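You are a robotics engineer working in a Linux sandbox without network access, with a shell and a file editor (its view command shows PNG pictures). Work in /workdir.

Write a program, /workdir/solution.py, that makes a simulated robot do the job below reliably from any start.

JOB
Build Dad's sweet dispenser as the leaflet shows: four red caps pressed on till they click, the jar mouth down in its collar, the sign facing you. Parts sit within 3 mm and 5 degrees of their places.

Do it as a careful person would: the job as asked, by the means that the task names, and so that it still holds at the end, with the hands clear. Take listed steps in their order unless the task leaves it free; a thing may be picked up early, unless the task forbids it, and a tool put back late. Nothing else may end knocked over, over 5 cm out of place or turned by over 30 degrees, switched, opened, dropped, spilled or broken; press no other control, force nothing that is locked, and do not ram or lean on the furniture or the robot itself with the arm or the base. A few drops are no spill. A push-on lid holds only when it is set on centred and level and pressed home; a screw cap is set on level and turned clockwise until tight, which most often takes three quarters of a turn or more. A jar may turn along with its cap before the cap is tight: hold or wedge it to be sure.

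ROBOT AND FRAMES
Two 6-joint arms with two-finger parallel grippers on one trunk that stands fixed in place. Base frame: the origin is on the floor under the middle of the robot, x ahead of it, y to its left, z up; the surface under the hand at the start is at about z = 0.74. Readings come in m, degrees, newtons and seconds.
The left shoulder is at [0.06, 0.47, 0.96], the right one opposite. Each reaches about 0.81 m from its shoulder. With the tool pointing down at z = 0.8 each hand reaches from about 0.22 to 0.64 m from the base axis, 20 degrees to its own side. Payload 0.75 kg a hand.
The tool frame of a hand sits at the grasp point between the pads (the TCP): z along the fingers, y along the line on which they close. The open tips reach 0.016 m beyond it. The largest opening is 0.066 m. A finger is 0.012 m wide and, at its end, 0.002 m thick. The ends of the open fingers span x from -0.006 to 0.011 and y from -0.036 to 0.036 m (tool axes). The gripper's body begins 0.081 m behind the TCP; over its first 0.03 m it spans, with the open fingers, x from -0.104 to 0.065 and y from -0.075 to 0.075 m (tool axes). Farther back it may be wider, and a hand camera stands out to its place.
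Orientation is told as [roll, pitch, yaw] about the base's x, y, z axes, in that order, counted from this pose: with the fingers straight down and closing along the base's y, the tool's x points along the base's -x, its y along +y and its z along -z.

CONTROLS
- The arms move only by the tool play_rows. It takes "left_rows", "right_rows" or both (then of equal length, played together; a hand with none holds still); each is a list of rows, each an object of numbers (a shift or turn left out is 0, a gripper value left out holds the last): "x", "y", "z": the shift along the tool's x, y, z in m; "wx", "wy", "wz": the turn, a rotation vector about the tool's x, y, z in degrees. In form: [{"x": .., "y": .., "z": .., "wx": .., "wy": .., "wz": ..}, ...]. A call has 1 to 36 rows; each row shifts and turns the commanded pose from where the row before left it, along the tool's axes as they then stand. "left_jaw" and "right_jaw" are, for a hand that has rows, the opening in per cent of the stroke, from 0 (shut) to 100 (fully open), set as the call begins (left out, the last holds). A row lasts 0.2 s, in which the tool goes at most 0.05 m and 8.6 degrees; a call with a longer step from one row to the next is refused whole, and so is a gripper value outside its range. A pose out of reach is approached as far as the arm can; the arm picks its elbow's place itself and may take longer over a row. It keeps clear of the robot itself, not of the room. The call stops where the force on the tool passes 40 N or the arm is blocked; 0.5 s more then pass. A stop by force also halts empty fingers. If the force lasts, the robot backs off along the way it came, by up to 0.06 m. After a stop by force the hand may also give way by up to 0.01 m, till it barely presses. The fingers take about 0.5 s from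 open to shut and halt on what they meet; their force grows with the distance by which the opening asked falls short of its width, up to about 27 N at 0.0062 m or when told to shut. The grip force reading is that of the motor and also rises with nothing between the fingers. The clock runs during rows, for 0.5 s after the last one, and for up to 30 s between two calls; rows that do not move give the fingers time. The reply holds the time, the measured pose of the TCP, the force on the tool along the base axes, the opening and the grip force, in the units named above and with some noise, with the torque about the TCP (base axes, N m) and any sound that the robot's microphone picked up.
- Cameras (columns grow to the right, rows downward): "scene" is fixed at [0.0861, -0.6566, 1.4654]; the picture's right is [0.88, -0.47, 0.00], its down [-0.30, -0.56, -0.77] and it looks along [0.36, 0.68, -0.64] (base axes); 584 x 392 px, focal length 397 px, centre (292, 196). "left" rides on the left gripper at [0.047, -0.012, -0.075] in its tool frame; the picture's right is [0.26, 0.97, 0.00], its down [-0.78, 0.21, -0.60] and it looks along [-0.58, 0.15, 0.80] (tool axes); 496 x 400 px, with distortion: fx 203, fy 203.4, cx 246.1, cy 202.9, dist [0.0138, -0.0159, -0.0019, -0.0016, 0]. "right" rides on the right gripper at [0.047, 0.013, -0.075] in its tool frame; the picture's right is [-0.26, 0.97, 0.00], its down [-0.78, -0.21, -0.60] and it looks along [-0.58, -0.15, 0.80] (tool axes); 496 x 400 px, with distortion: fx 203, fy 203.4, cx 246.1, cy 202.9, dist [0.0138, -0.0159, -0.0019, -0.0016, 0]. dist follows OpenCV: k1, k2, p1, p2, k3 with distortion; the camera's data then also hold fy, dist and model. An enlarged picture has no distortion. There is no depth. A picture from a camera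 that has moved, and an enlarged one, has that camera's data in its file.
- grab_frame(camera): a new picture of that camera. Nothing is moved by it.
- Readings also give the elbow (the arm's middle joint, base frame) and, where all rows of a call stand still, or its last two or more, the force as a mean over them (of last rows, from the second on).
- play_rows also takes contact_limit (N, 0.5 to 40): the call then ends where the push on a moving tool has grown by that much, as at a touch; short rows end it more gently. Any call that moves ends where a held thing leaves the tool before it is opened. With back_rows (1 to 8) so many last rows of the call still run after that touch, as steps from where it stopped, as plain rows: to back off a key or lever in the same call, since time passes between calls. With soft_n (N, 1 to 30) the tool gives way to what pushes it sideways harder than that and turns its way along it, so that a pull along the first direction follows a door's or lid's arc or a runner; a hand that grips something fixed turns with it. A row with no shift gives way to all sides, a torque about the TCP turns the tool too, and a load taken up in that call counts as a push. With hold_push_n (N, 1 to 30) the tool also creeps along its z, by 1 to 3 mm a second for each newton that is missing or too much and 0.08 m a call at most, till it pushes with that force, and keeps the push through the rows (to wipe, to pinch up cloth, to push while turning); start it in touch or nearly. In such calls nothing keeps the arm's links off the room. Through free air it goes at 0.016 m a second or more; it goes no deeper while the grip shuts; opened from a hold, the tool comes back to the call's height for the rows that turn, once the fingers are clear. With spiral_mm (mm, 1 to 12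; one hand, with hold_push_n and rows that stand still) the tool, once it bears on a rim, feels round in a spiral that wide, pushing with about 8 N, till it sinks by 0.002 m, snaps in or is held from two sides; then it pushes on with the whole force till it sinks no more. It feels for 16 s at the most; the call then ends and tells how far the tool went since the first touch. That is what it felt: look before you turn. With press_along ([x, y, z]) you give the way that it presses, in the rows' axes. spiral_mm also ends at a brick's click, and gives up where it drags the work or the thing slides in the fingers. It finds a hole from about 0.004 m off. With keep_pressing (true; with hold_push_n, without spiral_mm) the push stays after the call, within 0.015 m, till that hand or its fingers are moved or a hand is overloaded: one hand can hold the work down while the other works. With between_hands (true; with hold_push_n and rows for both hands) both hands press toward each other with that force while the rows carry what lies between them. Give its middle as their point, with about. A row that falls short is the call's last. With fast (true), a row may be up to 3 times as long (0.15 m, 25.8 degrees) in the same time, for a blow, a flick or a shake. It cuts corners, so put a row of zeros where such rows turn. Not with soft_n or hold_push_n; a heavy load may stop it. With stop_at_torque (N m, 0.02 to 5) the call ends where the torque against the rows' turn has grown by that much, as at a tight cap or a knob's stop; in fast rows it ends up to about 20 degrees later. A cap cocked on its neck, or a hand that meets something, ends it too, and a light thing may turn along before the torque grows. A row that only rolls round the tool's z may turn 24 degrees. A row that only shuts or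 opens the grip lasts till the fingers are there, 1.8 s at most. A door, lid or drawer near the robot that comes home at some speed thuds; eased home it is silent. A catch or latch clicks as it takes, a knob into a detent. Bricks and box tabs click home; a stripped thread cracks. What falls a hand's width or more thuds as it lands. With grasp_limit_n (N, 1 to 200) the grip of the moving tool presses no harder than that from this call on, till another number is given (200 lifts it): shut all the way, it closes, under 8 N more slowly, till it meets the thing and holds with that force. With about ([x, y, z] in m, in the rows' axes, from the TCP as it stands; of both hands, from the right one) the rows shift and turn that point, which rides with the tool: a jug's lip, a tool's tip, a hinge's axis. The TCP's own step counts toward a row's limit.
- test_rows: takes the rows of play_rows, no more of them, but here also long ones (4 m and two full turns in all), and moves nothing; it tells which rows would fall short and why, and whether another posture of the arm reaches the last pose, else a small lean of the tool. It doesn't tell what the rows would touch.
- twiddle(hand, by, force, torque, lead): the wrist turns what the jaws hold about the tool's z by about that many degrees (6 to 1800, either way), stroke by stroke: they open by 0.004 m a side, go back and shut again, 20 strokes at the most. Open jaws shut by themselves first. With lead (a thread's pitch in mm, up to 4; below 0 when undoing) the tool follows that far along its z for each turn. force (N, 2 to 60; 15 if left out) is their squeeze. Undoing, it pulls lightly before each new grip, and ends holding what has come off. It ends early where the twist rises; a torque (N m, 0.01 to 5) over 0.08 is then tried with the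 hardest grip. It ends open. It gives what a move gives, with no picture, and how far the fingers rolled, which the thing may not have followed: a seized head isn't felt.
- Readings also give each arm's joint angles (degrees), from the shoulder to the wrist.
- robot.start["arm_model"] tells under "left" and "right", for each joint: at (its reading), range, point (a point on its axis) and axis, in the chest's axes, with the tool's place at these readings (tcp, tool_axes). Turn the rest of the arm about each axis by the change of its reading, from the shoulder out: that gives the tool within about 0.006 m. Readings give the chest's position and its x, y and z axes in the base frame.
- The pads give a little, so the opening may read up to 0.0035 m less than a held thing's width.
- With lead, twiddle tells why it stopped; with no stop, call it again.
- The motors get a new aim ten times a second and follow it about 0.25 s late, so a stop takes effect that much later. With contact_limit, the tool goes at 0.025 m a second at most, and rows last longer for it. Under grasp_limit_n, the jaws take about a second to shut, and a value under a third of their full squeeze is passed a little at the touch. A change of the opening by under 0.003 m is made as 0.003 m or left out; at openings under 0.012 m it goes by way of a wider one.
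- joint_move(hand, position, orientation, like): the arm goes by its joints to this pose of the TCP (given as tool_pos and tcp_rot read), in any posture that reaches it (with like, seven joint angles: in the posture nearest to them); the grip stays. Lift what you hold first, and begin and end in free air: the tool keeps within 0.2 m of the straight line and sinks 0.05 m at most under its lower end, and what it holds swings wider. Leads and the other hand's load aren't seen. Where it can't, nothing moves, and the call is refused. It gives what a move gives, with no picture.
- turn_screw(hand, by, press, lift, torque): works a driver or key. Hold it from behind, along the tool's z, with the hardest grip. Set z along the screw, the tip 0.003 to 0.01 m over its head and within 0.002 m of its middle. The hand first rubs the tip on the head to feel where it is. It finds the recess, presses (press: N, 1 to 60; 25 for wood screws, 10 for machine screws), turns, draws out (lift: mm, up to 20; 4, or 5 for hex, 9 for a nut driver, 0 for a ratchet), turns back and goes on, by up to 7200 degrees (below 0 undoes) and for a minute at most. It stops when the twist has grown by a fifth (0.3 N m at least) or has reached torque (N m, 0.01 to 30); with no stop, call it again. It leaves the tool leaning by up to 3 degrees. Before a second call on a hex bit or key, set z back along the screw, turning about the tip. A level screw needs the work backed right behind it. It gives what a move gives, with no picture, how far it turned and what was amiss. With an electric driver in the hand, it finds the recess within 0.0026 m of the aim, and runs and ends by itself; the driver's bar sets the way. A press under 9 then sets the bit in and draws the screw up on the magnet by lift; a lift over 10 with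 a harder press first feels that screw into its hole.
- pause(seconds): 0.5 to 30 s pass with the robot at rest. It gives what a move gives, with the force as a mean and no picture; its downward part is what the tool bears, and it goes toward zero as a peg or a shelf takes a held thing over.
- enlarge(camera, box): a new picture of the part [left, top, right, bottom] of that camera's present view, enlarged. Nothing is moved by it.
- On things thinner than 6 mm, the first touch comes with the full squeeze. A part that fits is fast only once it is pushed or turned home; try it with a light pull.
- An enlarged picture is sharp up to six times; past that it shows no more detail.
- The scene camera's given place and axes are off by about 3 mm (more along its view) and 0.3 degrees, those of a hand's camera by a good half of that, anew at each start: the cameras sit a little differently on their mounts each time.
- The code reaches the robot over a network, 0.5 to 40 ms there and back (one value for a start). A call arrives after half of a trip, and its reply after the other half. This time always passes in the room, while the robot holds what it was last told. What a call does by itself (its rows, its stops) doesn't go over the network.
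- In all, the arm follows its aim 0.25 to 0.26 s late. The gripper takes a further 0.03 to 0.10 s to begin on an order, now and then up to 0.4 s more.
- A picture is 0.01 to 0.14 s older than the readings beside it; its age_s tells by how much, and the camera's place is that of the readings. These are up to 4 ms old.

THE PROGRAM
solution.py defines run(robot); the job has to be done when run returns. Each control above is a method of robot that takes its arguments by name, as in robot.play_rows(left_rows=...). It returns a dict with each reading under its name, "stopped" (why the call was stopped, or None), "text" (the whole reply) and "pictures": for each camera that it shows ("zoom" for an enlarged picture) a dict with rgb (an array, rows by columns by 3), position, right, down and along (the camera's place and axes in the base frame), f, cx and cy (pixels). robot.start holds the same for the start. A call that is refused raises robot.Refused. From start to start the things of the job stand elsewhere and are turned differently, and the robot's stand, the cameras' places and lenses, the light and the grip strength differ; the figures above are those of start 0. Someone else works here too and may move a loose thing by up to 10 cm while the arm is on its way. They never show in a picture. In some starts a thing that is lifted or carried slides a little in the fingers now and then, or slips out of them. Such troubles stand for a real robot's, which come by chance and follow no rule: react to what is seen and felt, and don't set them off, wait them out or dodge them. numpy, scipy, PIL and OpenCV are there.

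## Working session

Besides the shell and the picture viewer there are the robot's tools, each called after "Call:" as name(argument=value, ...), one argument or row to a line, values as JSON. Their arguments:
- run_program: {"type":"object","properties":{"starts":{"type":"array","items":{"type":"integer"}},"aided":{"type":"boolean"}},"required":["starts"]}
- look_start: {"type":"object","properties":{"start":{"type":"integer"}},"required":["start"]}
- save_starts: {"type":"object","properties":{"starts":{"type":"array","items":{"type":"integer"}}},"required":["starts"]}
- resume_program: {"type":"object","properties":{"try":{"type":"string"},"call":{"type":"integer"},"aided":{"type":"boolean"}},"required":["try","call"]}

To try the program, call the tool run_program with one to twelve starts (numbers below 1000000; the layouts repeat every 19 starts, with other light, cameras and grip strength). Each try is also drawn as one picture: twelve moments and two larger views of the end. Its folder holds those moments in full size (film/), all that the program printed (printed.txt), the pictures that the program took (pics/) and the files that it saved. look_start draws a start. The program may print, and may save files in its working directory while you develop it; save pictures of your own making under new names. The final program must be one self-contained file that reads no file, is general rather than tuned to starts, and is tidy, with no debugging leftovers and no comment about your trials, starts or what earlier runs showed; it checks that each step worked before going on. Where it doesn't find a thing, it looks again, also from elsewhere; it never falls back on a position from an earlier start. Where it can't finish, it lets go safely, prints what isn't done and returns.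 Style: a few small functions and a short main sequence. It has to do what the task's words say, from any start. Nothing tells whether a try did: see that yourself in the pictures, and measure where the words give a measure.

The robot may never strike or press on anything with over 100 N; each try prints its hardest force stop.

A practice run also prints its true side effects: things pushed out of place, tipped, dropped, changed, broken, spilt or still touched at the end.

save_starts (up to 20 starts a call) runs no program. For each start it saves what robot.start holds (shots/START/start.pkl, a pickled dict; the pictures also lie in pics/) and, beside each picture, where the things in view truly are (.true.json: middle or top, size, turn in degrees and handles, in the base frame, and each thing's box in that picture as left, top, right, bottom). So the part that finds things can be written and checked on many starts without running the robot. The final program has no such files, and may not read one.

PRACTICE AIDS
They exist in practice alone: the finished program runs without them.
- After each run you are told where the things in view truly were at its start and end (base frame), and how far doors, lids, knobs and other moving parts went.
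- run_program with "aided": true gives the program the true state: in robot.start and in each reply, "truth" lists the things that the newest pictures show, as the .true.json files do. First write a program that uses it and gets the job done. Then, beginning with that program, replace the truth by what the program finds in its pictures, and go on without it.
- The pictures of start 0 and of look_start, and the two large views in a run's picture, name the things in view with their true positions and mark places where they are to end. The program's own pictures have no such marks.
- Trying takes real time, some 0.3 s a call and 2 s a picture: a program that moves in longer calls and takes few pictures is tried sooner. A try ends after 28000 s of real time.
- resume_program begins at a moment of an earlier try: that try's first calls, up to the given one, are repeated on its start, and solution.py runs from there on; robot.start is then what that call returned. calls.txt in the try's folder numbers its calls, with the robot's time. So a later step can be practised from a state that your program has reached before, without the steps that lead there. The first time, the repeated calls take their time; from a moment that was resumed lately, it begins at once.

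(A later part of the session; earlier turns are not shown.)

```bash
cd /workdir && cat src/p7_job.py
```

```text
# ------------------------------------------------------------------------------------ handling

ASKEW = (3, 3, 3, 0.5, 0.5, 0.5)
SETTLED = (1.5, 1.5, 2, 2, 2, 2)
LEANING = (0.4, 0.4, 0.1, 0.2, 2, 0.3)
HOME = 2.5


def note(*words):
    pass


def draw_back(arm, distance):
    arm.slide(backed(arm.pose, distance), 25)


def reach_in(arm, tool, away):
    """Go down the tool's axis to a pose, correcting on the way; draws back if something is in the way."""
    for distance, allowed in ((max(away / 2, 16), 12), (7, 11), (0, 9), (0, 7), (0, 4.5)):
        if norm(six(inv(backed(tool, distance)) @ arm.pose)[:3]) > (1.3 if allowed > 5 else 3):
            arm.slide(backed(tool, distance), free=False)
            if (arm.pose - arm.bound_for)[2, 3] > allowed:
                draw_back(arm, away - distance + 10)
                raise Stuck("something is in the way of the %s hand" % arm.name)
            arm.learn()


def grasp(bench, arm, thing, grip, gap):
    """Look at a thing from close by, and close the fingers on it."""
    planned, tool = thing.pose, thing.pose @ grip.tool
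    away = stand_off(thing, planned, tool)
    park(bench, arm.other)
    if arm.gap < FULL_GAP - 3:
        arm.jaw(FULL_GAP)
    go_to(bench, arm, backed(tool, away))
    if not look_again(bench, arm, thing):
        raise Stuck("the %s is not where it was" % thing.name, thing)
    if norm(thing.corners - apply(planned, thing.shape.corners)).max() > 9:
        raise Stuck("the %s does not stand as planned" % thing.name)
    if gap < FULL_GAP:
        arm.jaw(gap)
    reach_in(arm, thing.pose @ grip.tool, away)
    note("grasp", thing.name, six(inv(thing.pose @ grip.tool) @ arm.pose))
    arm.jaw(0)
    note(" gap", arm.gap, grip.width, (arm.pose - arm.bound_for)[:3, 3])
    if not grip.width - PAD_GIVE < arm.gap < grip.width + 3:
        arm.jaw(gap)
        draw_back(arm, away)
        raise Stuck("the fingers missed the %s" % thing.name)


def lifted_share(bench, arm, start):
    """Look what share of the hand's lift the held part has gone along from where it stood, and allow for that."""
    part, holds, results = arm.load, (start @ inv(arm.load.local), arm.hold.pose), []
    view = arm.picture(np.vstack([part.corners, apply(start, part.shape.corners)]), 1.25)
    for share in np.linspace(1, 0, 8):
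        arm.hold.put(between(*holds, share), arm)
        if results and (results[0][0] > 0.75 or part.corners[:, 2].max() < apply(arm.pose, TIP)[2]):
            break
        results.append((fit([view], [part], in_hand(arm), bench.known()) - 0.15 * (share < 1), share))
    score, share = max(results)
    note(" lifted", part.name, np.array([r[0] for r in results]) * 10, share)
    share = share if score > 0.45 else 1
    arm.hold.put(between(*holds, share), arm)
    return share


def pick(bench, arm, part, grip):
    """Take a part and lift it out of where it stands; if it stays behind, let go of it again."""
    part.grips_tried.append(grip.tool)
    grasp(bench, arm, part, grip, min(FULL_GAP, grip.width + 16))
    start, parent = part.pose, part.parent
    along_pads = six(pose(-PAD) @ inv(arm.pose) @ part.pose @ grip.tool @ pose(PAD)) * [1, 0, 1, 0, 1, 0]
    arm.hold.local, part.local, part.parent = pose(PAD) @ from_six(along_pads), pose(-PAD) @ inv(grip.tool), arm.hold
    arm.load, arm.grip, arm.sounds, arm.goal = part, grip, [], arm.told_joints
    arm.slide(raised(arm.pose, 35), 8)
    if lifted_share(bench, arm, start) < 0.2:
        release(bench, arm, start, parent)
        raise Stuck("the %s has not come up with the hand" % part.name)


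def hidden_by(covers, eye, points, grow=-0.1):
    """Which of the points lie behind one of these (shape, pose) as seen from the eye."""
    return np.any([shape.hides(apply(inv(P), eye), apply(inv(P), points), grow) for shape, P in covers], axis=0)


def depth_cue(part, T, eye, sight, covers, hand):
    """How many mm of a part's outline at T show from the eye in such a way that they tell its depth along a line of sight."""
    ids = part.shape.outline(apply(inv(T), eye))
    points = apply(T, part.shape.points[ids])
    normals = np.cross(part.shape.along[ids] @ T[:3, :3].T, points - eye)
    shown = ~(hidden_by(covers, eye, points) | hidden_by(hand, eye, points, 2.5))
    return shown @ (part.shape.length[ids] * (normals @ unit(sight) / (norm(normals) + 1e-9)) ** 2)


def post_watcher(bench, arm, seat):
    """Bring the other hand to a new place from which it sees the held part go into a seat, across the pads if it can."""
    part, watcher, tool = arm.load, arm.other, seat.handover @ inv(arm.carried)
    points = apply(raised(seat.pose, seat.depth + 4), part.shape.points[part.shape.points[:, 2].argsort()[::3]])
    foot, weights = points[:len(points) // 4].mean(0), np.linspace(1, 0.2, len(points))
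    ways = (tool, backed(tool, 90), raised(tool, seat.depth - seat.glide + HOVER), arm.pose)
    busy = bench.standing() + [shape for T in ways for shape in arm.body(arm.solve(T), FULL_GAP)]
    covers = [(t.shape, t.pose) for t in bench.known() if not t.kind.clear and t is not part]
    hand_over, hand_down = [arm.body(arm.solve(T), arm.gap) for T in (ways[2], raised(tool, 2))]
    options, own_sight = [], foot - (tool @ arm.eye)[:3, 3]
    for distance, lean, sideways in itertools.product((240, 300, 380), (25, 40, 55), span(45, 15)):
        T = lookout(watcher, foot, distance, lean, sideways, 0)
        if watcher.room(T) > 5:
            eye = (T @ watcher.eye)[:3, 3]
            hidden = np.average(hidden_by(covers + hand_over, eye, points), weights=weights)
            cue = depth_cue(part, raised(seat.handover, 2), eye, own_sight, covers, hand_down) * (240 / distance) ** 2
            crossing = (np.sin(np.radians(angle(foot - eye, own_sight))) + abs(unit(foot - eye) @ tool[:3, 1])) / 2
            stale = watcher.watching and angle(foot - eye, foot - (watcher.pose @ watcher.eye)[:3, 3]) < 30
            options.append((hidden + 2 * max(0, 1 - cue / 15) - crossing + distance / 1000 + stale, T))
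    for _, T in sorted(options, key=lambda option: option[0]):
        if clearance(watcher.body(watcher.solve(T), watcher.gap), busy) >= 30:
            travel(bench, watcher, T)
            watcher.watching = True
            return


def look_at_seat(bench, arm, part, seat):
    """Pictures of a part and its seat from this hand and from its watcher, aligned with what bears the seat."""
    around = apply(seat.pose, part.shape.corners + 15 * np.sign(part.shape.corners) * [1, 1, 0])
    own, *others = [hand.picture(np.vstack([part.corners, around]), 1.25) for hand in (arm, arm.other) if hand is arm or hand.watching]
    seen = align(bench, own, seat.parent, seat.parent, AT_REST)
    others = [view for view in others if align(bench, view, seat.parent, view, ASKEW)]
    if not seen and not others:
        raise Stuck("the %s is not where it was" % seat.parent.name, seat.parent)
    return [own] + others


def in_hand(arm):
    """How freely a held part may have moved: along the pads rather than across them, and a sheet most of all."""
    return {arm.hold: (3, 0.5, 3, 0.15, 3, 0.15) if arm.load.kind in SHEETS else (3, 1, 3, 1, 3, 1)}


def find_in_hand(bench, arm, views):
    """Fit the held part; if that is poor, search between the pads and along the line of sight. False if it is not seen."""
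    part, before = arm.load, arm.hold.local
    results = [(fit(views, [part], in_hand(arm), bench.known()), arm.hold.local)]
    if results[0][0] < 0.8:
        turns = [arm.pose @ before @ pose(turn=Y * turn) @ part.local for turn in span(24, 3)]
        shifts = grid(13, 1.3)[:, [0, 2, 1]] @ arm.pose[:3, :3].T
        starts = [T for view in views for T in rank_poses(view, part, turns, shifts, spread_for(view, part.middle, 1.3), 3)]
        starts += [pose(depth * unit(part.middle - views[0].pose[:3, 3])) @ part.pose for depth in (-6, -3, 3, 6)]
        for T in starts:
            arm.hold.put(T @ inv(part.local), arm)
            results.append((fit(views, [part], in_hand(arm), bench.known()) - 0.08, arm.hold.local))
    score, arm.hold.local = max([(0.35, before)] + results, key=lambda result: result[0])
    note("  in hand", np.array([r[0] for r in results]) * 10, six(inv(before) @ arm.hold.local))
    return score > 0.35


def rise(part, seat):
    """How far the highest corner of a part is over its place in a seat."""
    return (part.corners - apply(seat.pose, part.shape.corners))[:, 2].max()


def watch(bench, arm, seat):
    """Refine the poses of the held part and of its seat from pictures; gives the part's rise."""
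    part = arm.load
    before = arm.hold.local  # note
    views = look_at_seat(bench, arm, part, seat)
    if not find_in_hand(bench, arm, views):
        raise Stuck("the %s is not seen in the hand" % part.name)
    hosts = [t for t in bench.riding(seat.parent) if t.kind is seat.host]
    loose = {**in_hand(arm), seat.parent: NEARLY, **{view: NEARLY[:5] + (0.3,) for view in views[1:]}}
    fit(views, [part] + hosts, loose, bench.known())
    note(" watch", len(views), agreement([Edges(v, part, bench.known()) for v in views]) * 10, six(inv(before) @ arm.hold.local), "at", six(inv(seat.pose) @ part.pose), "rise", rise(part, seat))
    return rise(part, seat)


def splay(bench, arm, part, seat):
    """Look by how much the tops of the boards are too far apart for a sheet; an edge beside its groove adds to that."""
    if part.kind not in SHEETS or seat.host is not BOARD:
        return 0.0
    views, results = look_at_seat(bench, arm, part, seat), []
    things = [t for t in bench.riding(bench.base) if not t.kind.clear]
    boards = [t for t in things if t.kind is BOARD]
    upright, askew = {node: node.local for node in boards + views}, dict.fromkeys(views, ASKEW)
    for lean in (0, 1.5, 3):
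        for board in boards:
            board.local = board.local @ pose(turn=-Y * lean)
        fit(views, things, askew, bench.known(), WIDE[2:])
        score = fit(views, things, {**askew, **dict.fromkeys(boards, LEANING)}, bench.known(), WIDE[3:])
        results.append((score - lean / 100, sum(abs(apply(t.local, Z * 112)[0]) - abs(t.seat[0, 3]) for t in boards)))
        for node, local in upright.items():
            node.local = local
    note(" splay", np.ravel(results * np.array([10, 1])))
    return max(results)[1]


def lower(arm, target, height, free=True):
    """Bring the held part to a height over a pose."""
    arm.slide(raised(target, height) @ inv(arm.carried), 8, free)
    note("  lower %.1f" % height, six(inv(target) @ arm.load.pose))


def sweeps(arm, wide):
    """A pattern of shifts, one a row: fast along the line on which the fingers close, and slowly across it."""
    rows = int(6 * np.ceil(1.4 * wide)) or 2
    k, closing = np.arange(1, rows + 1), unit(arm.pose[:2, 1])
    return wide * (np.outer(np.sin(k * np.pi / 3), closing) + np.outer(0.7 * np.sin(2 * np.pi * k / rows), closing[::-1] * [-1, 1]))


def let_down(arm, target, rim, end, widest=3.0):
    """Let the held part down to a height over a pose, keeping it in line, and most slowly at the rim of its seat.

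    Where it stalls it is pressed lightly and swept about, ever wider, till it sinks or that is given up.
    """
    part, aimed, slack = arm.load, np.inf, 11.0
    for _ in range(40):
        miss = np.r_[(target - part.pose)[:3, 3], six(target @ inv(part.pose))[3:]]
        height, inside = -miss[2], -miss[2] < rim - 3
        taken_up = np.clip(height - aimed, 0, slack) if height > rim + 1.5 else 0
        aimed, slack = min(aimed + taken_up, height), slack - taken_up
        pressed = height - aimed
        note("  creep %.1f" % aimed, six(inv(target) @ part.pose))
        if height < end or arm.clicked or pressed > (10 if inside and height > HOME else 4):
            return
        drop = np.clip(max((aimed - rim - 1) / 2, min(rim - height - 1, (aimed - end) / 2, 6 - pressed)), 0.8, 5)
        wide = min((pressed + 0.5) / (1 + inside), widest) if pressed > 0.7 and height > HOME else 0
        step = np.r_[0.7 * miss[:2], -drop, np.clip(0.5 * miss[3:5], -0.3, 0.3), 0.7 * miss[5]]
        arm.creep(apply(part.pose, Z * part.shape.corners[:, 2].min()), step, sweeps(arm, wide), inside and height > 8)
        aimed -= drop


def press_till_click(arm, point, most):
    """Push a point of the tool straight down, harder and harder, till a cap clicks or the tool slips past it."""
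    aim = start = arm.pose
    try:
        for force in range(4, most, 3):
            if arm.clicked or (start - arm.pose)[2, 3] > 8:
                break
            arm.press(aim, apply(arm.pose, point), -force * Z)
            aim = pose(0.5 * (start - arm.pose)[:3, 3] * [1, 1, 0]) @ aim
            note("  press", force, (arm.pose - start)[:3, 3], arm.reply[arm.name + "_contact_force"])
    except Stuck as trouble:
        print(trouble)
    arm.relax()


def press_home(bench, arm, seat):
    """Press the held cap on, lightly at first; False if it stays silent and a look from a new place shows it off its peg."""
    for most in (8, 17):
        press_till_click(arm, arm.carried[:3, 3], most)
        if arm.clicked or not arm.holds:
            break
        post_watcher(bench, arm, seat)
        watch(bench, arm, seat)
        off = six(inv(seat.pose) @ arm.load.pose)
        if norm(off[:3]) > 4 or norm(off[3:5]) > 12:
            return False
    return True


def tamp(bench, arm, cap, seat):
    """Press a cap home with the shut fingertips, where it was too tight for the grip on its sides."""
    for _ in range(3):
        inspect(bench, arm, cap, seat)
        tip = TIP + X * np.clip(-25 * arm.pose[2, 0], -4, 4)
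        tool = pose(apply(cap.pose, 16 * Z) - apply(arm.pose, tip)) @ arm.pose
        arm.jaw(0)
        for height in (16, 9, 5, 3):
            arm.slide(raised(tool, height), 8)
        arm.slide(raised(tool, -1), 8, False)
        press_till_click(arm, tip, 36)
        arm.slide(raised(arm.pose, 25))
        arm.jaw(FULL_GAP)
        if arm.clicked:
            return
    if not arm.sounds:
        cap.put(cap.pose)
        raise Stuck("the %s does not click" % cap.name)


def lowest(bench, arm, seat):
    """The least height over a seat to which the hand can bring its part without meeting anything."""
    for height in np.arange(1, 9 if arm.load.kind is DISH else 4) + seat.glide:
        tool = raised(seat.pose, height) @ inv(arm.carried)
        if arm.room(tool) > 0 and clearance(arm.body(arm.solve(tool), arm.gap), bench.standing()) > 0:
            return height


def insert(bench, arm, seat):
    """Line the held part up over a seat and let it in; a cap is pressed on.

    Where it stays on the rim it is lifted and tried again, a little further to the side to which it has tipped.
    """
    part, rim, aside = arm.load, seat.depth, np.zeros(3)
    travel(bench, arm, way_out(bench, arm, raised(seat.pose, rim + HOVER) @ inv(arm.carried)))
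    for attempt in range(6):
        if attempt % 2 == 0:
            post_watcher(bench, arm, seat)
            watch(bench, arm, seat)
        lower(arm, seat.pose, rim + 12, attempt == 0)
        seat.most_splay = splay(bench, arm, part, seat) + WEDGED
        watch(bench, arm, seat)
        end = lowest(bench, arm, seat)
        note("  lowest", end)
        if end is None:
            break
        let_down(arm, pose(aside) @ seat.pose, rim, max(rim - 3.5, end), 2.5 + attempt / 2)
        if arm.clicked or watch(bench, arm, seat) < max(rim - 1, end + 3):
            let_down(arm, seat.pose, rim, end)
            down = arm.clicked or watch(bench, arm, seat) < end + 3 + 0.3 * seat.glide
            if down and splay(bench, arm, part, seat) < seat.most_splay and (part.kind is not CAP or press_home(bench, arm, seat)):
                return
        if angle(part.pose[:3, 2], Z) > 2.5:
            aside = 0.7 * aside + 0.8 * unit(part.pose[:3, 2] * [1, 1, 0])
        arm.relax()
        arm.slide(raised(arm.pose, max(rim + 3 - rise(part, seat), 4)), 8, False)
    lower(arm, seat.pose, rim + HOVER, False)
    raise Stuck("the %s does not go in" % part.name)


def set_down(bench, arm, target):
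    """Put the held part down on a free spot and let go."""
    part = arm.load
    go_to(bench, arm, raised(target, HOVER) @ inv(arm.carried))
    find_in_hand(bench, arm, [arm.picture(part.corners, 1.4)])
    lower(arm, target, 12)
    let_down(arm, target, 0, -4, 0)
    release(bench, arm, bench.upright(part))


def release(bench, arm, T, parent=None):
    """Let go of the part, which comes to rest at T, opening as wide as there is room for, and draw back."""
    part, gaps = arm.load, np.minimum(arm.grip.width + np.array([23, 17, 12, 7.5]), FULL_GAP)
    arm.relax()
    arm.jaw(next((gap for gap in gaps if clearance(fingers(raised(arm.pose, 4), gap), bench.standing()) > 2.5), gaps[-1]))
    part.put(T, parent)
    arm.load, arm.goal = None, arm.told_joints
    draw_back(arm, stand_off(part, T, arm.pose))
    arm.jaw(FULL_GAP)


def inspect(bench, arm, part, seat):
    """Look whether a part that was let go of sits right down in its seat; if not, it counts as loose again."""
    part.put(seat.pose)
    if splay(bench, arm, part, seat) > seat.most_splay:
        raise Stuck("the %s forces the side boards apart" % part.name)
    views, results = look_at_seat(bench, arm, part, seat), []
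    for height in np.arange(0, seat.depth + 6, 3.0):
        part.put(raised(seat.pose, height))
        results.append((fit(views, [part], {part: SETTLED}, bench.known()) - 0.08 * (height > 0), part.pose))
        if results[0][0] > 0.8:
            break
    score, T = max(results, key=lambda result: result[0])
    off = six(inv(seat.pose) @ T)
    note("inspect", part.name, np.array([r[0] for r in results]) * 10, off)
    part.put(T)
    if score < 0.5 - 0.15 * part.kind.clear:
        raise Stuck("the %s is not in its place" % part.name, part)
    if norm(off[:3]) > 3 or norm(off[3:5]) > 5:
        raise Stuck("the %s does not sit right" % part.name)
    part.put(seat.pose, seat.parent)


def move_part(bench, part, regrip):
    """Take a part to its seat, or to a spot from which another grip takes it there, or else make room for that."""
    bench.level_base()
    move = plan_move(bench, part, regrip) or plan_aslant(bench, part) or plan_room(bench, part)
    part, arm, seat = move.part, move.arm, move.seat
    note("plan", part.name, move.arm.name, bool(seat and seat.parent is bench.base), "%.1f" % move.cost, six(move.grip.tool))
    if arm.load is None:
        pick(bench, arm, part, move.grip)
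    if seat is None:
        return set_down(bench, arm, move.target)
    try:
        insert(bench, arm, seat)
    except Stuck:
        if arm.holds or norm((part.pose - seat.pose)[:2, 3]) > 8:
            raise
        print("The %s has slipped out over its place." % part.name)
    release(bench, arm, seat.pose, seat.parent)
    if not arm.clicked:
        (tamp if part.kind is CAP else inspect)(bench, arm, part, seat)


def install(bench, part):
    """Move a part till it is in its seat; one that is still in a hand from a failed try is gripped anew."""
    if part.local is None:
        search(bench, part)
    for moves in range(5):
        if part in bench.loose():
            move_part(bench, part, moves == 0)
    if part in bench.loose():
        raise Stuck("the %s does not get to its place" % part.name)


def review(bench):
    """Look the dispenser over from both sides; the parts that do not show in their places count as lost."""
    views, corners = [], np.vstack([t.corners for t in bench.riding(bench.base)])
    for arm, sideways in itertools.product(bench.arms, (0, 35)):
        park(bench, arm.other)
        if go_and_see(bench, arm, bench.base.middle + 70 * Z, 300, 35, sideways * arm.side):
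            view = arm.picture(corners)
            views += [view] if align(bench, view, bench.base, view, ASKEW) else []
    for part in bench.parts:
        edges = [Edges(view, part, bench.known()) for view in views]
        scores = [agreement([e]) for e in edges if e.shown > 0.3]
        note("review", part.name, np.array(scores) * 10, np.array([e.shown for e in edges]) * 10)
        if len(scores) > 1 and max(scores) < 0.35:
            part.local, part.parent = None, None


# ------------------------------------------------------------------------------------ the base


def plan_drag(bench, target):
    """The move that takes the base as far as may be towards a pose. Only the land between the mortises turns it."""
    base = bench.base
    for share in (1, 0.7, 0.4, 0.2):
        end, best = between(base.pose, target, share), Move(np.inf)
        grips = [g for g in all_grips(base) if g.width > 20 or abs(yaw_of(inv(base.pose) @ end)) < 4]
        for arm in bench.arms:
            smooth = [g for g in grips if all(strain(arm, [between(base.pose, end, s) @ g.tool for s in (a, a + 0.34)]) < np.inf
                                              for a in (0, 0.33, 0.66))]
            for grip in smooth:
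                grip.rank = 0 if grip.width > 20 else 10
            move = best_move([arm], Station(bench, base, [base.pose], 0, 12), Station(bench, base, [end], 0, 12), smooth, best.cost)
            best = move if move.arm else best
        if best.arm:
            return best
    raise Stuck("the base is out of reach")


def drag(bench, move):
    """Grip the base and slide it to a pose in short steps; the command runs ahead by as much as the arm trails."""
    arm, base, gap, turns = move.arm, bench.base, move.grip.width + 12, move.grip.width > 20
    grasp(bench, arm, base, move.grip, gap)
    start, command = base.pose, arm.pose
    count = int(max(norm((move.target - start)[:2, 3]) / 20, abs(yaw_of(inv(start) @ move.target)) / 12)) + 1
    for k in range(1, count + 6):
        before, way = arm.pose, between(start, move.target, min(k / count, 1))
        miss, turn = (way - base.pose)[:3, 3] * [1, 1, 0], turns * yaw_of(inv(base.pose) @ way)
        if k > count and norm(miss) < 5 and abs(turn) < 2.5:
            break
        about = base.pose[:3, 3] + (command - arm.pose)[:3, 3]
        command = pose(about + 0.8 * miss, Z * 0.8 * turn) @ pose(-about) @ command
        if norm((command - arm.pose)[:3, 3]) > 100 or arm.room(command) < -6:
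            break
        arm.slide(command, 8, False)
        guess = arm.pose @ inv(before) @ base.pose
        base.put(flat(*guess[:2, 3], base.pose[2, 3], yaw_of(guess)))
        seen = k % 2 or look_again(bench, arm, base, 21)
        note(" drag", seen, six(base.pose), miss, turn, (arm.pose - command)[:3, 3], arm.gap)
        if not seen:
            break
    arm.relax()
    arm.jaw(gap)
    arm.goal = arm.told_joints
    draw_back(arm, 60)
    arm.jaw(FULL_GAP)
    if not look_again(bench, arm, base, 21):
        raise Stuck("the base is not where it was", base)


def bring_base(bench):
    """Slide the base to the front of the mat, where both hands reach it, with its front to the robot."""
    for _ in range(8):
        goal, middle = base_goal(bench)
        (x, y), turn = bench.base.pose[:2, 3], wrap(yaw_of(goal) - yaw_of(bench.base.pose))
        if norm(goal[:2, 3] - (x, y)) < 14 and abs(turn) < 5:
            return
        if abs(turn) > 20:
            centred = abs(y - middle) < 8 and x < goal[0, 3] + 40
            goal = flat(goal[0, 3] + 10, middle, goal[2, 3], yaw_of(bench.base.pose) + centred * np.clip(turn, -100, 100))
        move = plan_drag(bench, goal)
        note("plan drag", move.arm.name, move.cost, move.grip.width, six(move.grip.tool), six(move.target))
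        drag(bench, move)
    raise Stuck("the base does not get to its place")
```

```bash
cd /workdir && ls runs | tail -40 && ls runs/058_start157 && cat runs/058_start157/printed.txt | head -50 && ls runs/058_start157/pics | wc -l && tail -30 runs/058_start157/calls.txt | cut -c1-200
```

```text
048_start122
049_start122
050_start122
051_start108
052_start108
053_start130
053_start131
053_start132
053_start133
053_start134
053_start135
053_start136
053_start137
053_start138
053_start139
054_start108
055_start108
056_start140
056_start141
056_start142
056_start143
056_start144
056_start145
056_start146
056_start147
056_start148
056_start149
057_start108
058_start150
058_start151
058_start152
058_start153
058_start154
058_start155
058_start156
058_start157
058_start158
058_start159
058_start160
058_start161
calls.txt
film
film.png
pics
printed.txt
solution.py
The dispenser is built.
446
846 1586.0 s enlarge
847 1587.4 s play_rows
848 1588.7 s play_rows
849 1590.8 s play_rows
850 1592.2 s play_rows
851 1592.2 s enlarge
852 1592.2 s enlarge
853 1596.7 s play_rows
854 1600.2 s play_rows
855 1600.3 s enlarge
856 1603.2 s play_rows
857 1603.2 s enlarge
858 1609.1 s play_rows
859 1612.5 s play_rows
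860 1612.5 s enlarge
861 1615.6 s play_rows
862 1615.6 s enlarge
863 1617.1 s play_rows
864 1618.4 s play_rows
865 1623.0 s play_rows
866 1624.1 s play_rows
867 1625.2 s play_rows
868 1626.6 s play_rows
869 1627.7 s play_rows
870 1628.8 s play_rows
871 1630.2 s play_rows
872 1631.3 s play_rows
873 1632.4 s play_rows
874 1633.7 s play_rows
875 1634.9 s play_rows
```

```bash
cd /workdir && cat dev/expjar.py; cat res.sh; cat build.py; cat src/p8_main.py; ls dev
```

```text
import sys; sys.path.insert(0,'/workdir/dev')
from harness import *
RESUME=None
def run(robot):
    R=Rec(robot)
    try:
        b=load_state(R,*RESUME); install_hooks(R,b)
        jar=[p for p in b.parts if p.kind is JAR][0]
        for n in range(9):
            persist(b,install,jar)
            log('SEATED',n,R.n,[(t['name'][:9],t['centre'],t['yaw'],t['tilt']) for t in R.truth if any(k in t['name'] for k in('jar','plate','base'))])
            jar.put(jar.pose)
            if n%3==2: jar.grips_tried=[]
    except Exception: log(traceback.format_exc()); print(traceback.format_exc()[-120:])
    CUR['flush']()
#!/bin/bash
# res.sh RUNDIR TAG : make solution.py resume from that state; prints the call number
S=${1##*start}; sed "s#^RESUME=None#RESUME=(\"/workdir/runs/$1/state_$2.pkl\",$S)#" dev/full.py > solution.py; grep "== state $2 " runs/$1/log.txt
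import glob,sys,re
src=''.join(open(f).read() for f in sorted(glob.glob('/workdir/src/p*.py')))
open('/workdir/dev/core.py','w').write(src)
if 'final' in sys.argv:
    src=src.replace('def note(*words):\n    pass\n\n\n','')
    src=''.join(l for l in src.splitlines(True) if not re.match(r'\s*note\(',l) and not l.rstrip().endswith('# note'))
    open('/workdir/solution.py','w').write(src)
print(src.count('\n'),'lines')


# ------------------------------------------------------------------------------------ the job


def free_hands(bench):
    """Take both hands up and away; gives the parts that have fallen from them."""
    fallen = []
    for arm in sorted(bench.arms, key=lambda a: a.pose[2, 3]):
        part = arm.load
        if part and arm.clicked:
            release(bench, arm, bench.seats(part)[0].pose, bench.base)
        elif part and not arm.holds:
            part.put(bench.upright(part))
            arm.load = None
            fallen.append(part)
        arm.relax()
        if arm.load is None and arm.gap < FULL_GAP - 3:
            arm.jaw(arm.gap + 10)
        arm.slide(way_out(bench, arm, arm.pose), 8)
        park(bench, arm)
        if arm.load is None:
            arm.jaw(FULL_GAP)
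    return fallen


def persist(bench, step, *parts):
    """Do a step; after a mishap, look where things are now and try again."""
    trouble = None
    for attempt in range(7):
        try:
            if trouble:
                lost = free_hands(bench) + [thing for thing in [trouble.thing] if thing]
                if attempt == 3 and step is not calibrate:
                    survey(bench)
                for thing in lost:
                    search(bench, thing)
            return step(bench, *parts)
        except Stuck as stuck:
            note("STUCK", stuck)
            print("Mishap:", stuck)
            trouble = stuck
    raise trouble


def let_go(bench):
    """Put back whatever a hand still holds, and clear both hands away."""
    for _ in range(4):
        try:
            free_hands(bench)
            for part in [arm.load for arm in bench.arms if arm.load]:
                move_part(bench, part, True)
            free_hands(bench)
            return
        except Stuck as stuck:
            print("Mishap:", stuck)


def run(robot):
    bench = Bench(robot)
    try:
        for step in (calibrate, survey, bring_base):
            persist(bench, step)
        for _ in range(3):
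            for part in bench.parts:
                persist(bench, install, part)
            persist(bench, review)
            if not bench.loose():
                break
    except Stuck as trouble:
        print("Stopped:", trouble)
    let_go(bench)
    print("Not in place: " + ", ".join(part.name for part in bench.loose()) if bench.loose() else "The dispenser is built.")
__pycache__
a147.py
a147b.py
a147c.py
a147d.py
aslant.py
camdata.py
camfit.py
camfit2.py
cap138.py
core.py
dbg.py
dry.py
dry2.py
drysol.py
ed.py
errfit.py
exp.json
exp.py
expcap.py
expjar.py
explift.py
expwedge.py
findtest.py
fitdims.py
fitdish.py
fitfinger.py
fitpar.py
full.py
geo.py
harness.py
heldtest.py
ikfit.py
ikfit2.py
jarpar.py
jartest.py
kin.py
lifttest.py
lint.py
lv.py
models0.py
movedtest.py
plantest.py
plot.py
rect.py
rect2.py
revfit.py
revviews.py
rewatch.py
splay.py
splay2.py
st.py
sysid.py
t.py
tries.py
truthy.py
util.py
zoom.py
```

```bash
cd /workdir; grep -n "SEATED" runs/051_start108/log.txt | cut -c1-260; cat dev/harness.py; sed -n 1,70p runs/051_start108/log.txt | cut -c1-200
```

```text
41:SEATED 0 675 [('oak dispe', [0.37, 0.015, 0.759], -89.0, 0), ('collared ', [0.394, 0.014, 0.883], 91.0, 0), ('upturned ', [0.393, 0.013, 0.929], -179.0, 0)]
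110:SEATED 1 738 [('oak dispe', [0.37, 0.015, 0.759], -89.0, 0), ('collared ', [0.394, 0.014, 0.883], 91.0, 0), ('upturned ', [0.393, 0.013, 0.929], 180.0, 0)]
156:SEATED 2 783 [('oak dispe', [0.37, 0.015, 0.759], -89.0, 0), ('collared ', [0.395, 0.015, 0.883], 91.0, 0), ('upturned ', [0.396, 0.014, 0.929], -180.0, 0)]
255:SEATED 3 870 [('oak dispe', [0.37, 0.015, 0.759], -89.0, 0), ('collared ', [0.395, 0.015, 0.883], 91.0, 0), ('upturned ', [0.394, 0.014, 0.929], -178.0, 0)]
370:SEATED 4 971 [('oak dispe', [0.37, 0.015, 0.759], -89.0, 0), ('collared ', [0.395, 0.014, 0.883], 91.0, 0), ('upturned ', [0.393, 0.014, 0.929], 91.0, 0)]
420:SEATED 5 1021 [('oak dispe', [0.37, 0.015, 0.759], -89.0, 0), ('collared ', [0.395, 0.015, 0.883], 91.0, 0), ('upturned ', [0.396, 0.014, 0.929], 1.0, 0)]
467:SEATED 6 1065 [('oak dispe', [0.37, 0.015, 0.759], -89.0, 0), ('collared ', [0.394, 0.014, 0.883], 91.0, 0), ('upturned ', [0.393, 0.014, 0.929], 1.0, 0)]
531:SEATED 7 1122 [('oak dispe', [0.37, 0.015, 0.759], -89.0, 0), ('collared ', [0.395, 0.015, 0.883], 91.0, 0), ('upturned ', [0.396, 0.016, 0.929], 1.0, 0)]
604:SEATED 8 1189 [('oak dispe', [0.37, 0.015, 0.759], -89.0, 0), ('collared ', [0.395, 0.014, 0.883], 91.0, 0), ('upturned ', [0.396, 0.013, 0.929], -89.0, 0)]
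import pickle,time,os,sys,traceback
import numpy as np, cv2
import core
from core import *
np.set_printoptions(precision=1,suppress=True,linewidth=200)
class Rec:
    def __init__(s,robot):
        s.robot=robot; s.start=robot.start; s.Refused=robot.Refused; s.n=0; s.truth={}; s.note(robot.start); s.log=[]
    def note(s,r):
        tr=r.get('truth')
        if tr: s.truth=tr['things'] if isinstance(tr,dict) else tr
    def __getattr__(s,n):
        if n.startswith('__'): raise AttributeError(n)
        def f(**k):
            r=getattr(s.robot,n)(**k); s.n+=1; s.note(r); return r
        return f
_log=None
def log(*a):
    global _log
    if _log is None or _log.name!=os.path.abspath('log.txt'): _log=open(os.path.abspath('log.txt'),'a')
    print(*a,file=_log,flush=True)
def overlay(view,things,others=None,scale=1):
    im=cv2.resize(np.clip(255*(view.rgb/255.)**.8,0,255).astype('u1'),None,fx=scale,fy=scale,interpolation=cv2.INTER_CUBIC)
    for t in things:
        e=Edges(view,t,others or things)
        if len(e.ids)<5: continue
        e.measure(1.2)
        for p,a in zip(e.pixels,e.support): cv2.circle(im,tuple(np.round((p+0.5)*scale*16-8).astype(int)),9,(0,255,0) if a>0.5 else (255,0,255),-1,cv2.LINE_AA,4)
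    return im
# ---- logging of notes, views, checkpoints
VIEWS=[]; CUR={}
def install_hooks(R,b,keep=True):
    os.makedirs('v',exist_ok=True); CUR.update(R=R,b=b,view=None)
    def flush():
        while VIEWS:
            v=VIEWS.pop(); ts=[]
            for t in b.known():
                n=Thing(t.name,t.kind); n.put(CUR['poses'].get(t.name,t.pose)); ts.append(n)
            cv2.imwrite('v/%03d.jpg'%v.n,np.hstack([np.clip(255*(v.rgb/255.)**.8,0,255).astype('u1'),overlay(v,ts)])[...,::-1],[1,92])
            if keep: pickle.dump(dict(tag=str(v.n),arm=v.hand,rgb=v.rgb,f=v.f,centre=v.centre,pose=v.pose,fingers=[T for _,T in v.fingers],other=[T for _,T in v.other_arm],truth=v.truth,tool=v.tool,gap=v.gap,prior=v.prior,post={t.name:t.pose for t in ts},load=v.load),open('v/%03d.pkl'%v.n,'wb'))
    CUR['flush']=flush; CUR['poses']={}
    if not hasattr(Arm,'_pic'): Arm._pic,Arm._play=Arm.picture,Arm.play
    def pic(a,*x,**k):
        v=Arm._pic(a,*x,**k); v.n,v.hand,v.truth,v.tool,v.gap=R.n,a.name,R.truth,a.pose,a.gap; v.prior={t.name:t.pose for t in b.known()}; v.load=a.load and a.load.name; VIEWS.append(v); return v
    def play(a,*x,**k):
        flush(); p0=a.pose
        try: Arm._play(a,*x,**k)
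        finally:
            g=a.bound_for; print('#%d %s rows %d want'%(R.n,a.name[0],len(x[0])),(g-p0)[:3,3],'miss',(a.pose-g)[:3,3],'dq',a.told_joints-a.goal,'lag',a.command-a.told_joints,'h',''.join('-0+'[int(h)+1] for h in a.heading),'droop',a.droop,'slack',a.slack[:3],'gap %.1f'%a.gap,'F',np.array(a.reply[a.name+'_contact_force']),k or '',file=open('moves.txt','a'))
        extra=[l for l in a.reply['text'].split('\n') if not l.startswith(('time','left','right','chest','stops so far'))]
        if any(extra): log('#%d TEXT'%R.n,*extra)
    Arm.picture,Arm.play=pic,play
    core.note=lambda *a:log('#%d'%R.n,*[np.round(x,1) if isinstance(x,(float,np.floating)) else x for x in a])
def save_state(tag):
    R,b=CUR['R'],CUR['b']; CUR['flush'](); nodes=[b.base]+b.trays+b.parts+b.arms+[a.hold for a in b.arms]
    st=dict(n=R.n,nodes=[(n.local,nodes.index(n.parent) if n.parent else None) for n in nodes],arms=[(a.errors,(a.command,a.droop,a.goal,a.heading,a.slack),a.mount,{k:v for k,v in a.lens.items()},nodes.index(a.load) if a.load else None,a.told,a.gap) for a in b.arms])
    pickle.dump(st,open('state_%s.pkl'%tag,'wb')); log('== state',tag,'call',R.n,'time',b.arms[0].reply['time'],b.arms[1].reply['time'],'cpu %.0f'%time.process_time())
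def load_state(R,fn,start):
    st=pickle.load(open(fn,'rb')); R.n=st['n']; real=R.start; R.start=pickle.load(open(f'/workdir/shots/{start%19}/start.pkl','rb')); b=Bench(R); R.start=real
    nodes=[b.base]+b.trays+b.parts+b.arms+[a.hold for a in b.arms]
    for n,(l,p) in zip(nodes,st['nodes']): n.local,n.parent=l,None if p is None else nodes[p]
    for a,(e,aim,m,lens,ld,told,gap) in zip(b.arms,st['arms']):
        a.errors,(a.command,a.droop,a.goal,a.heading,a.slack),a.mount,a.lens,a.load,a.gap=e,(*aim,SLACK)[:5],m,lens,None if ld is None else nodes[ld],gap; a.set_told(told)
        if 'left_tool_pos' in real: a.read(real)
    for p in b.parts:
        if p.parent is None and p.local is not None:
            for s in b.slots(p):
                if norm(six(inv(s.pose)@p.pose))<9: p.put(s.pose,s.parent); break
    return b
#637 plan jar right True 4.3 [   0.    -9.4   80.5 -104.1 -104.1  -37.9]
#640   look jar 8.6 [-0.7  0.4  0.1 -0.1 -0.1 -1.3]
#643 grasp jar [ 0.6  1.1  0.2 -0.1  0.1 -0.2]
#644  gap 53.5 54 [-0.2  0.1 -0.3]
#646  lifted jar [8.3] 1.0
#650   align [3.7 3.7] [0. 0. 0. 0. 0. 0.]
#650   align [9.1] [-1.3 -1.9 -2.6 -0.4  0.1  0. ]
#650   in hand [7.9 6.2 6.7 5.5 3.8 4.  4.2] [-0.5  0.  -1.6  0.5 -1.3  0.2]
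#650  watch 2 8.4 [-0.4  0.3 -2.  -0.2 -0.7  0.1] at [-1.6 -6.5 27.8 -1.7  0.2 -0.6] rise 28.7
#651   lower 26.0 [ 0.1  0.2 24.4 -0.1 -0.1  0.2]
#653   align [4. 4.] [0. 0. 0. 0. 0. 0.]
#653   align [8.9] [-1.4 -1.8 -1.1 -0.4  0.2  0. ]
#653   in hand [8.5] [-0.1 -0.  -0.1  0.2 -0.2  0.2]
#653  watch 2 8.3 [ 0.   0.1 -0.2 -0.1  0.3  0.3] at [-0.2  0.5 24.5  0.1  0.1 -0.3] rise 24.6
#653   lowest 1.0
#653   creep 24.5 [-0.2  0.5 24.5  0.1  0.1 -0.3]
#654   creep 19.8 [-0.  -0.6 19.8 -0.3  0.4 -0.2]
#655   creep 17.4 [-0.2 -1.1 17.4 -0.5  0.5 -0.2]
#656   creep 17.6 [ 0.7 -0.4 17.6 -0.4  0.4 -0.2]
#657   creep 15.6 [-0.2 -0.9 15.6 -0.6  0.5  0. ]
#658   creep 14.5 [-0.2 -1.  14.5 -0.7  0.6 -0. ]
#659   creep 13.7 [-0.2  1.2 13.8 -0.3  0.6  0.2]
#660   creep 12.9 [-0.2  1.2 13.7 -0.3  0.6  0.3]
#661   creep 11.2 [ 1.4 -0.5 11.2 -0.8  0.4  0.1]
#662   creep 10.4 [ 1.3 -0.5 11.2 -0.8  0.4 -0. ]
#663   creep 9.1 [-1.2 -0.7  9.1 -1.   1.5  0.2]
#665   align [4.2 4.2] [0. 0. 0. 0. 0. 0.]
#665   align [8.3 8.3] [-1.1 -1.9 -0.6 -0.4  0.3 -0. ]
#665   in hand [8.2] [-0.1 -0.2 -0.2  0.3 -0.2  0.6]
#665  watch 2 8.5 [-0.1 -0.2  0.2  0.3  0.6  0.8] at [-1.4 -0.2  8.9 -0.3  2.2  0.4] rise 10.0
#665   creep 8.9 [-1.4 -0.2  8.9 -0.3  2.2  0.4]
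#666   creep 4.9 [1.6 2.7 8.4 0.7 1.7 0.1]
#667   creep 0.2 [ 0.5 -2.2  0.2 -0.2  1.8 -0.3]
#669   align [4. 4.] [0. 0. 0. 0. 0. 0.]
#669   align [8.6] [ 0.7 -4.  -2.6 -0.9 -0.1 -0.1]
#669   in hand [8.4] [ 0.2  0.2 -0.6 -0.4 -0.2 -0.4]
#669  watch 2 8.6 [ 0.1  0.2 -0.3 -0.5 -0.2 -0.5] at [ 0.3 -1.4  1.4 -0.6  1.  -0.3] rise 2.1
#675   align [7.3 7.2] [-1.3 -2.5  0.6 -0.6  0.   0.3]
#675   align [8.5 8.5] [ 0.4 -2.  -0.8 -0.2  0.  -0.2]
#675 inspect jar [7.9 5.3 4.5 3.9 4.1 3.5 3.6] [-0.5 -1.9 -0.2 -0.8 -0.3 -0.2]
SEATED 0 675 [('oak dispe', [0.37, 0.015, 0.759], -89.0, 0), ('collared ', [0.394, 0.014, 0.883], 91.0, 0), ('upturned ', [0.393, 0.013, 0.929], -179.0, 0)]
#675 plan jar left True 2.7 [   0.     8.1   82.   110.4 -110.4   29.6]
#678   look jar 7.8 [-1.  -2.2  0.1 -0.4 -0.1  1. ]
#682 grasp jar [ 0.1 -1.1  0.1  0.2 -0.1  0. ]
#683  gap 53.6 54 [-0.9  0.   0.2]
#685  lifted jar [7.8] 1.0
#689   align [3.2 3.2] [0. 0. 0. 0. 0. 0.]
#689   align [8.5] [ 1.3 -1.8 -2.2 -0.4 -0.  -0. ]
#689   in hand [7.3 5.8 6.2 5.4 5.3 4.2 5.4] [ 0.2 -0.3  0.8  0.2 -1.3  0.1]
#689  watch 2 7.7 [ 0.1 -0.4  1.2  0.3 -1.3  0.6] at [ 1.3  0.8 33.6  1.2 -0.5 -0.5] rise 34.4
#690   lower 26.0 [ 0.4  0.3 26.5  0.2 -0.1 -0. ]
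#692   align [3.1 3.1] [0. 0. 0. 0. 0. 0.]
#692   align [8.5 8.5] [ 0.8 -3.  -2.4 -0.4 -0.1  0.1]
#692   in hand [7.7 6.5 6.8 6.9 7.2 3.2 6.5] [ 0.4 -0.   0.3  0.1  0.   0.1]
#692  watch 2 7.7 [ 0.4  0.   0.5 -0.  -0.3 -0.1] at [ 0.5  0.1 26.4  0.4  0.2 -0.2] rise 26.7
#692   lowest 1.0
#692   creep 26.4 [ 0.5  0.1 26.4  0.4  0.2 -0.2]
#693   creep 25.6 [-0.7  0.7 25.6  0.5  0.5 -0.3]
#694   creep 24.4 [ 2.5 -1.7 24.4  0.1  0.1  0.1]
#695   creep 18.1 [-0.  -0.1 18.1  0.8  0.9 -0.2]
#696   creep 15.5 [ 0.9  0.8 15.5  1.1  0.9  0.1]
#697   creep 13.9 [-0.5  0.3 13.9  1.   1.3  0.2]
#698   creep 13.1 [-0.6  0.2 13.8  1.   1.4  0.1]
#699   creep 12.3 [ 0.9  0.3 13.8  1.1  1.1  0.1]
#700   creep 11.5 [ 0.6 -2.4 14.3  0.8  0.9 -0.1]
#701   creep 10.7 [-0.3 -2.1 14.2  0.8  1.1 -0.1]
#702   creep 9.9 [-0.2  1.1 13.4  1.4  1.4 -0.2]
#703   creep 9.1 [ 1.2 -0.8 13.7  1.1  1.1  0.3]
#705   align [3.  2.8] [0. 0. 0. 0. 0. 0.]
#705   align [8.4 8.2] [ 1.  -3.4 -2.6 -0.5  0.2 -0.1]
```

```bash
cd /workdir && cat dev/jartest.py dev/jarpar.py; ls runs/051_start108 runs/051_start108/v | head -30; diff src_bak_047/p2_kit.py src/p2_kit.py
```

```text
from rewatch import *
import re,sys
run=sys.argv[1]
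for l in open('/workdir/runs/%s/log.txt'%run):
    if not l.startswith('SEATED'): continue
    n=int(l.split()[2]); tr=eval(l.split(None,3)[3]); T={t[0][:3]:np.array(t[1])*1000 for t in tr}
    V=[lv('/workdir/runs/%s/v/%03d.pkl'%(run,k)) for k in (n-1,n) if os.path.exists('/workdir/runs/%s/v/%03d.pkl'%(run,k))]
    b=scene(V[0],'post'); jar=[p for p in b.parts if p.kind is JAR][0]; plate=[p for p in b.parts if p.kind is PLATE][0]
    seat=min(b.seats(jar),key=lambda s:norm(six(inv(s.pose)@jar.pose)[3:])); jar.put(seat.pose)
    for v in V[1:]: align(b,v,b.base,v,ASKEW)
    out=[]
    for vs,sp in ((V,SETTLED),(V,(2,2,.3,.1,.1,2)),(V[:1],(2,2,.3,.1,.1,2)),(V[1:],(2,2,.3,.1,.1,2))):
        jar.put(seat.pose); fit(vs,[jar],{jar:sp},b.known()); out.append((jar.middle-apply(seat.pose,jar.shape.middle))[:2])
    print(n,len(V),'truth',(T['upt']-T['oak'])[:2]-[25,0],'plate',(T['col']-T['oak'])[:2]-[25,0],'| loose',out[0],'level',out[1],'own',out[2],'watcher',out[3])
from revviews import *
L=(2,2,.2,.1,.1,2); sets=[]
for l in open('/workdir/runs/051_start108/log.txt'):
    if not l.startswith('SEATED'): continue
    n=int(l.split()[2]); tr=eval(l.split(None,3)[3]); T={t[0][:3]:np.array(t[1])*1000 for t in tr}
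    V=[lv('/workdir/runs/051_start108/v/%03d.pkl'%k) for k in (n-1,n)]
    b=scene(V[0],'post'); jar=[p for p in b.parts if p.kind is JAR][0]; plate=[p for p in b.parts if p.kind is PLATE][0]
    seat=min(b.seats(jar),key=lambda s:norm(six(inv(s.pose)@jar.pose)[3:])); jar.put(seat.pose); align(b,V[1],b.base,V[1],ASKEW)
    fit(V,b.riding(b.base),{plate:L,**{v:ASKEW for v in V}},b.known())
    sets.append((V,b,jar,seat.pose,(T['upt']-T['oak'])[:2]-[25,0]))
for s in D:
    V=[mk(f,h) for f,h in zip(files(s),('left','left','right','right'))]; b=built(s); jar=[p for p in b.parts if p.kind is JAR][0]; plate=[p for p in b.parts if p.kind is PLATE][0]
    for v,T in zip(V,pickle.load(open('/tmp/rev%d.pkl'%s,'rb'))): v.local=T
    fit(V,[t for t in b.riding(b.base) if t is not jar],{plate:L,**{v:ASKEW for v in V}},b.known())
    sets.append((V,b,jar,jar.pose,np.array(D[s]['jar'][:2])-jar.pose[:2,3]))
def shape(h=27,r=11,top=95,ch=1.9,cz=2.6,sh=28.7,nk=22.6,nz=16.2):
    return Shape([np.vstack([rounded(h-ch,h-ch,r-ch,top),rounded(h,h,r,top-cz),rounded(h,h,r,sh),rod(nk,nz,nz)]),rod(nk,0,nz)])
def test(**k):
    S=shape(**k); sc=[]; er=[]
    for V,b,jar,T,tr in sets:
        jar.shape=S; jar.put(T); sc.append(fit(V,[jar],{jar:L},b.known())); er.append((jar.pose-T)[:2,3]-tr)
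    er=np.array(er); f=lambda a:'(%.2f %.2f)'%tuple(a)
    print(k,'score %.3f %.3f'%(np.mean(sc[:9]),np.mean(sc[9:])),'bias',f(er[:9].mean(0)),f(er[9:].mean(0)),'sd',f(er[:9].std(0)),f(er[9:].std(0)),flush=True)
    return np.mean(sc)
if __name__=='__main__':
    for k in eval(sys.argv[1]): test(**k)
runs/051_start108:
calls.txt
film.png
log.txt
moves.txt
printed.txt
solution.py
v

runs/051_start108/v:
1003.jpg
1003.pkl
1004.jpg
1004.pkl
1014.jpg
1014.pkl
1015.jpg
1015.pkl
1020.jpg
1020.pkl
1021.jpg
1021.pkl
1024.jpg
1024.pkl
1030.jpg
1030.pkl
1033.jpg
1033.pkl
1034.jpg
1034.pkl
5c5
< TABLE, TRAY_FLOOR, BASE_THICK, RACK_DEPTH = 740.0, 6.0, 30.0, 12.0
---
> TABLE, TRAY_FLOOR, BASE_THICK, RACK_DEPTH, WEDGED = 740.0, 6.0, 30.0, 12.0, 2.8
52c52
<     A sheet that is well into deep grooves is left to glide down the rest of them.
---
>     A sheet that is well into deep grooves is left to glide down the rest of them, unless it splays the boards.
57c57
<         self.depth, self.host, self.glide = depth, host, 28.0 if depth > 50 else 0.0
---
>         self.depth, self.host, self.glide, self.most_splay = depth, host, 28.0 if depth > 50 else 0.0, WEDGED
105,106c105,106
< JAR = Kind(Shape([np.vstack([rounded(25.1, 25.1, 9.1, 95), rounded(27, 27, 11, 92.4), rounded(27, 27, 11, 28.7), rod(22.6, 16.2, 16.2)]),
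<                   rod(22.6, 0, 16.2)]),
---
> JAR = Kind(Shape([np.vstack([rounded(24.6, 11.3, 94.8), rounded(26.8, 13.5, 92.2), rounded(26.8, 13.5, 28.7), rod(22.6, 17, 17)]),
>                   rod(22.6, 0, 17)]),
```

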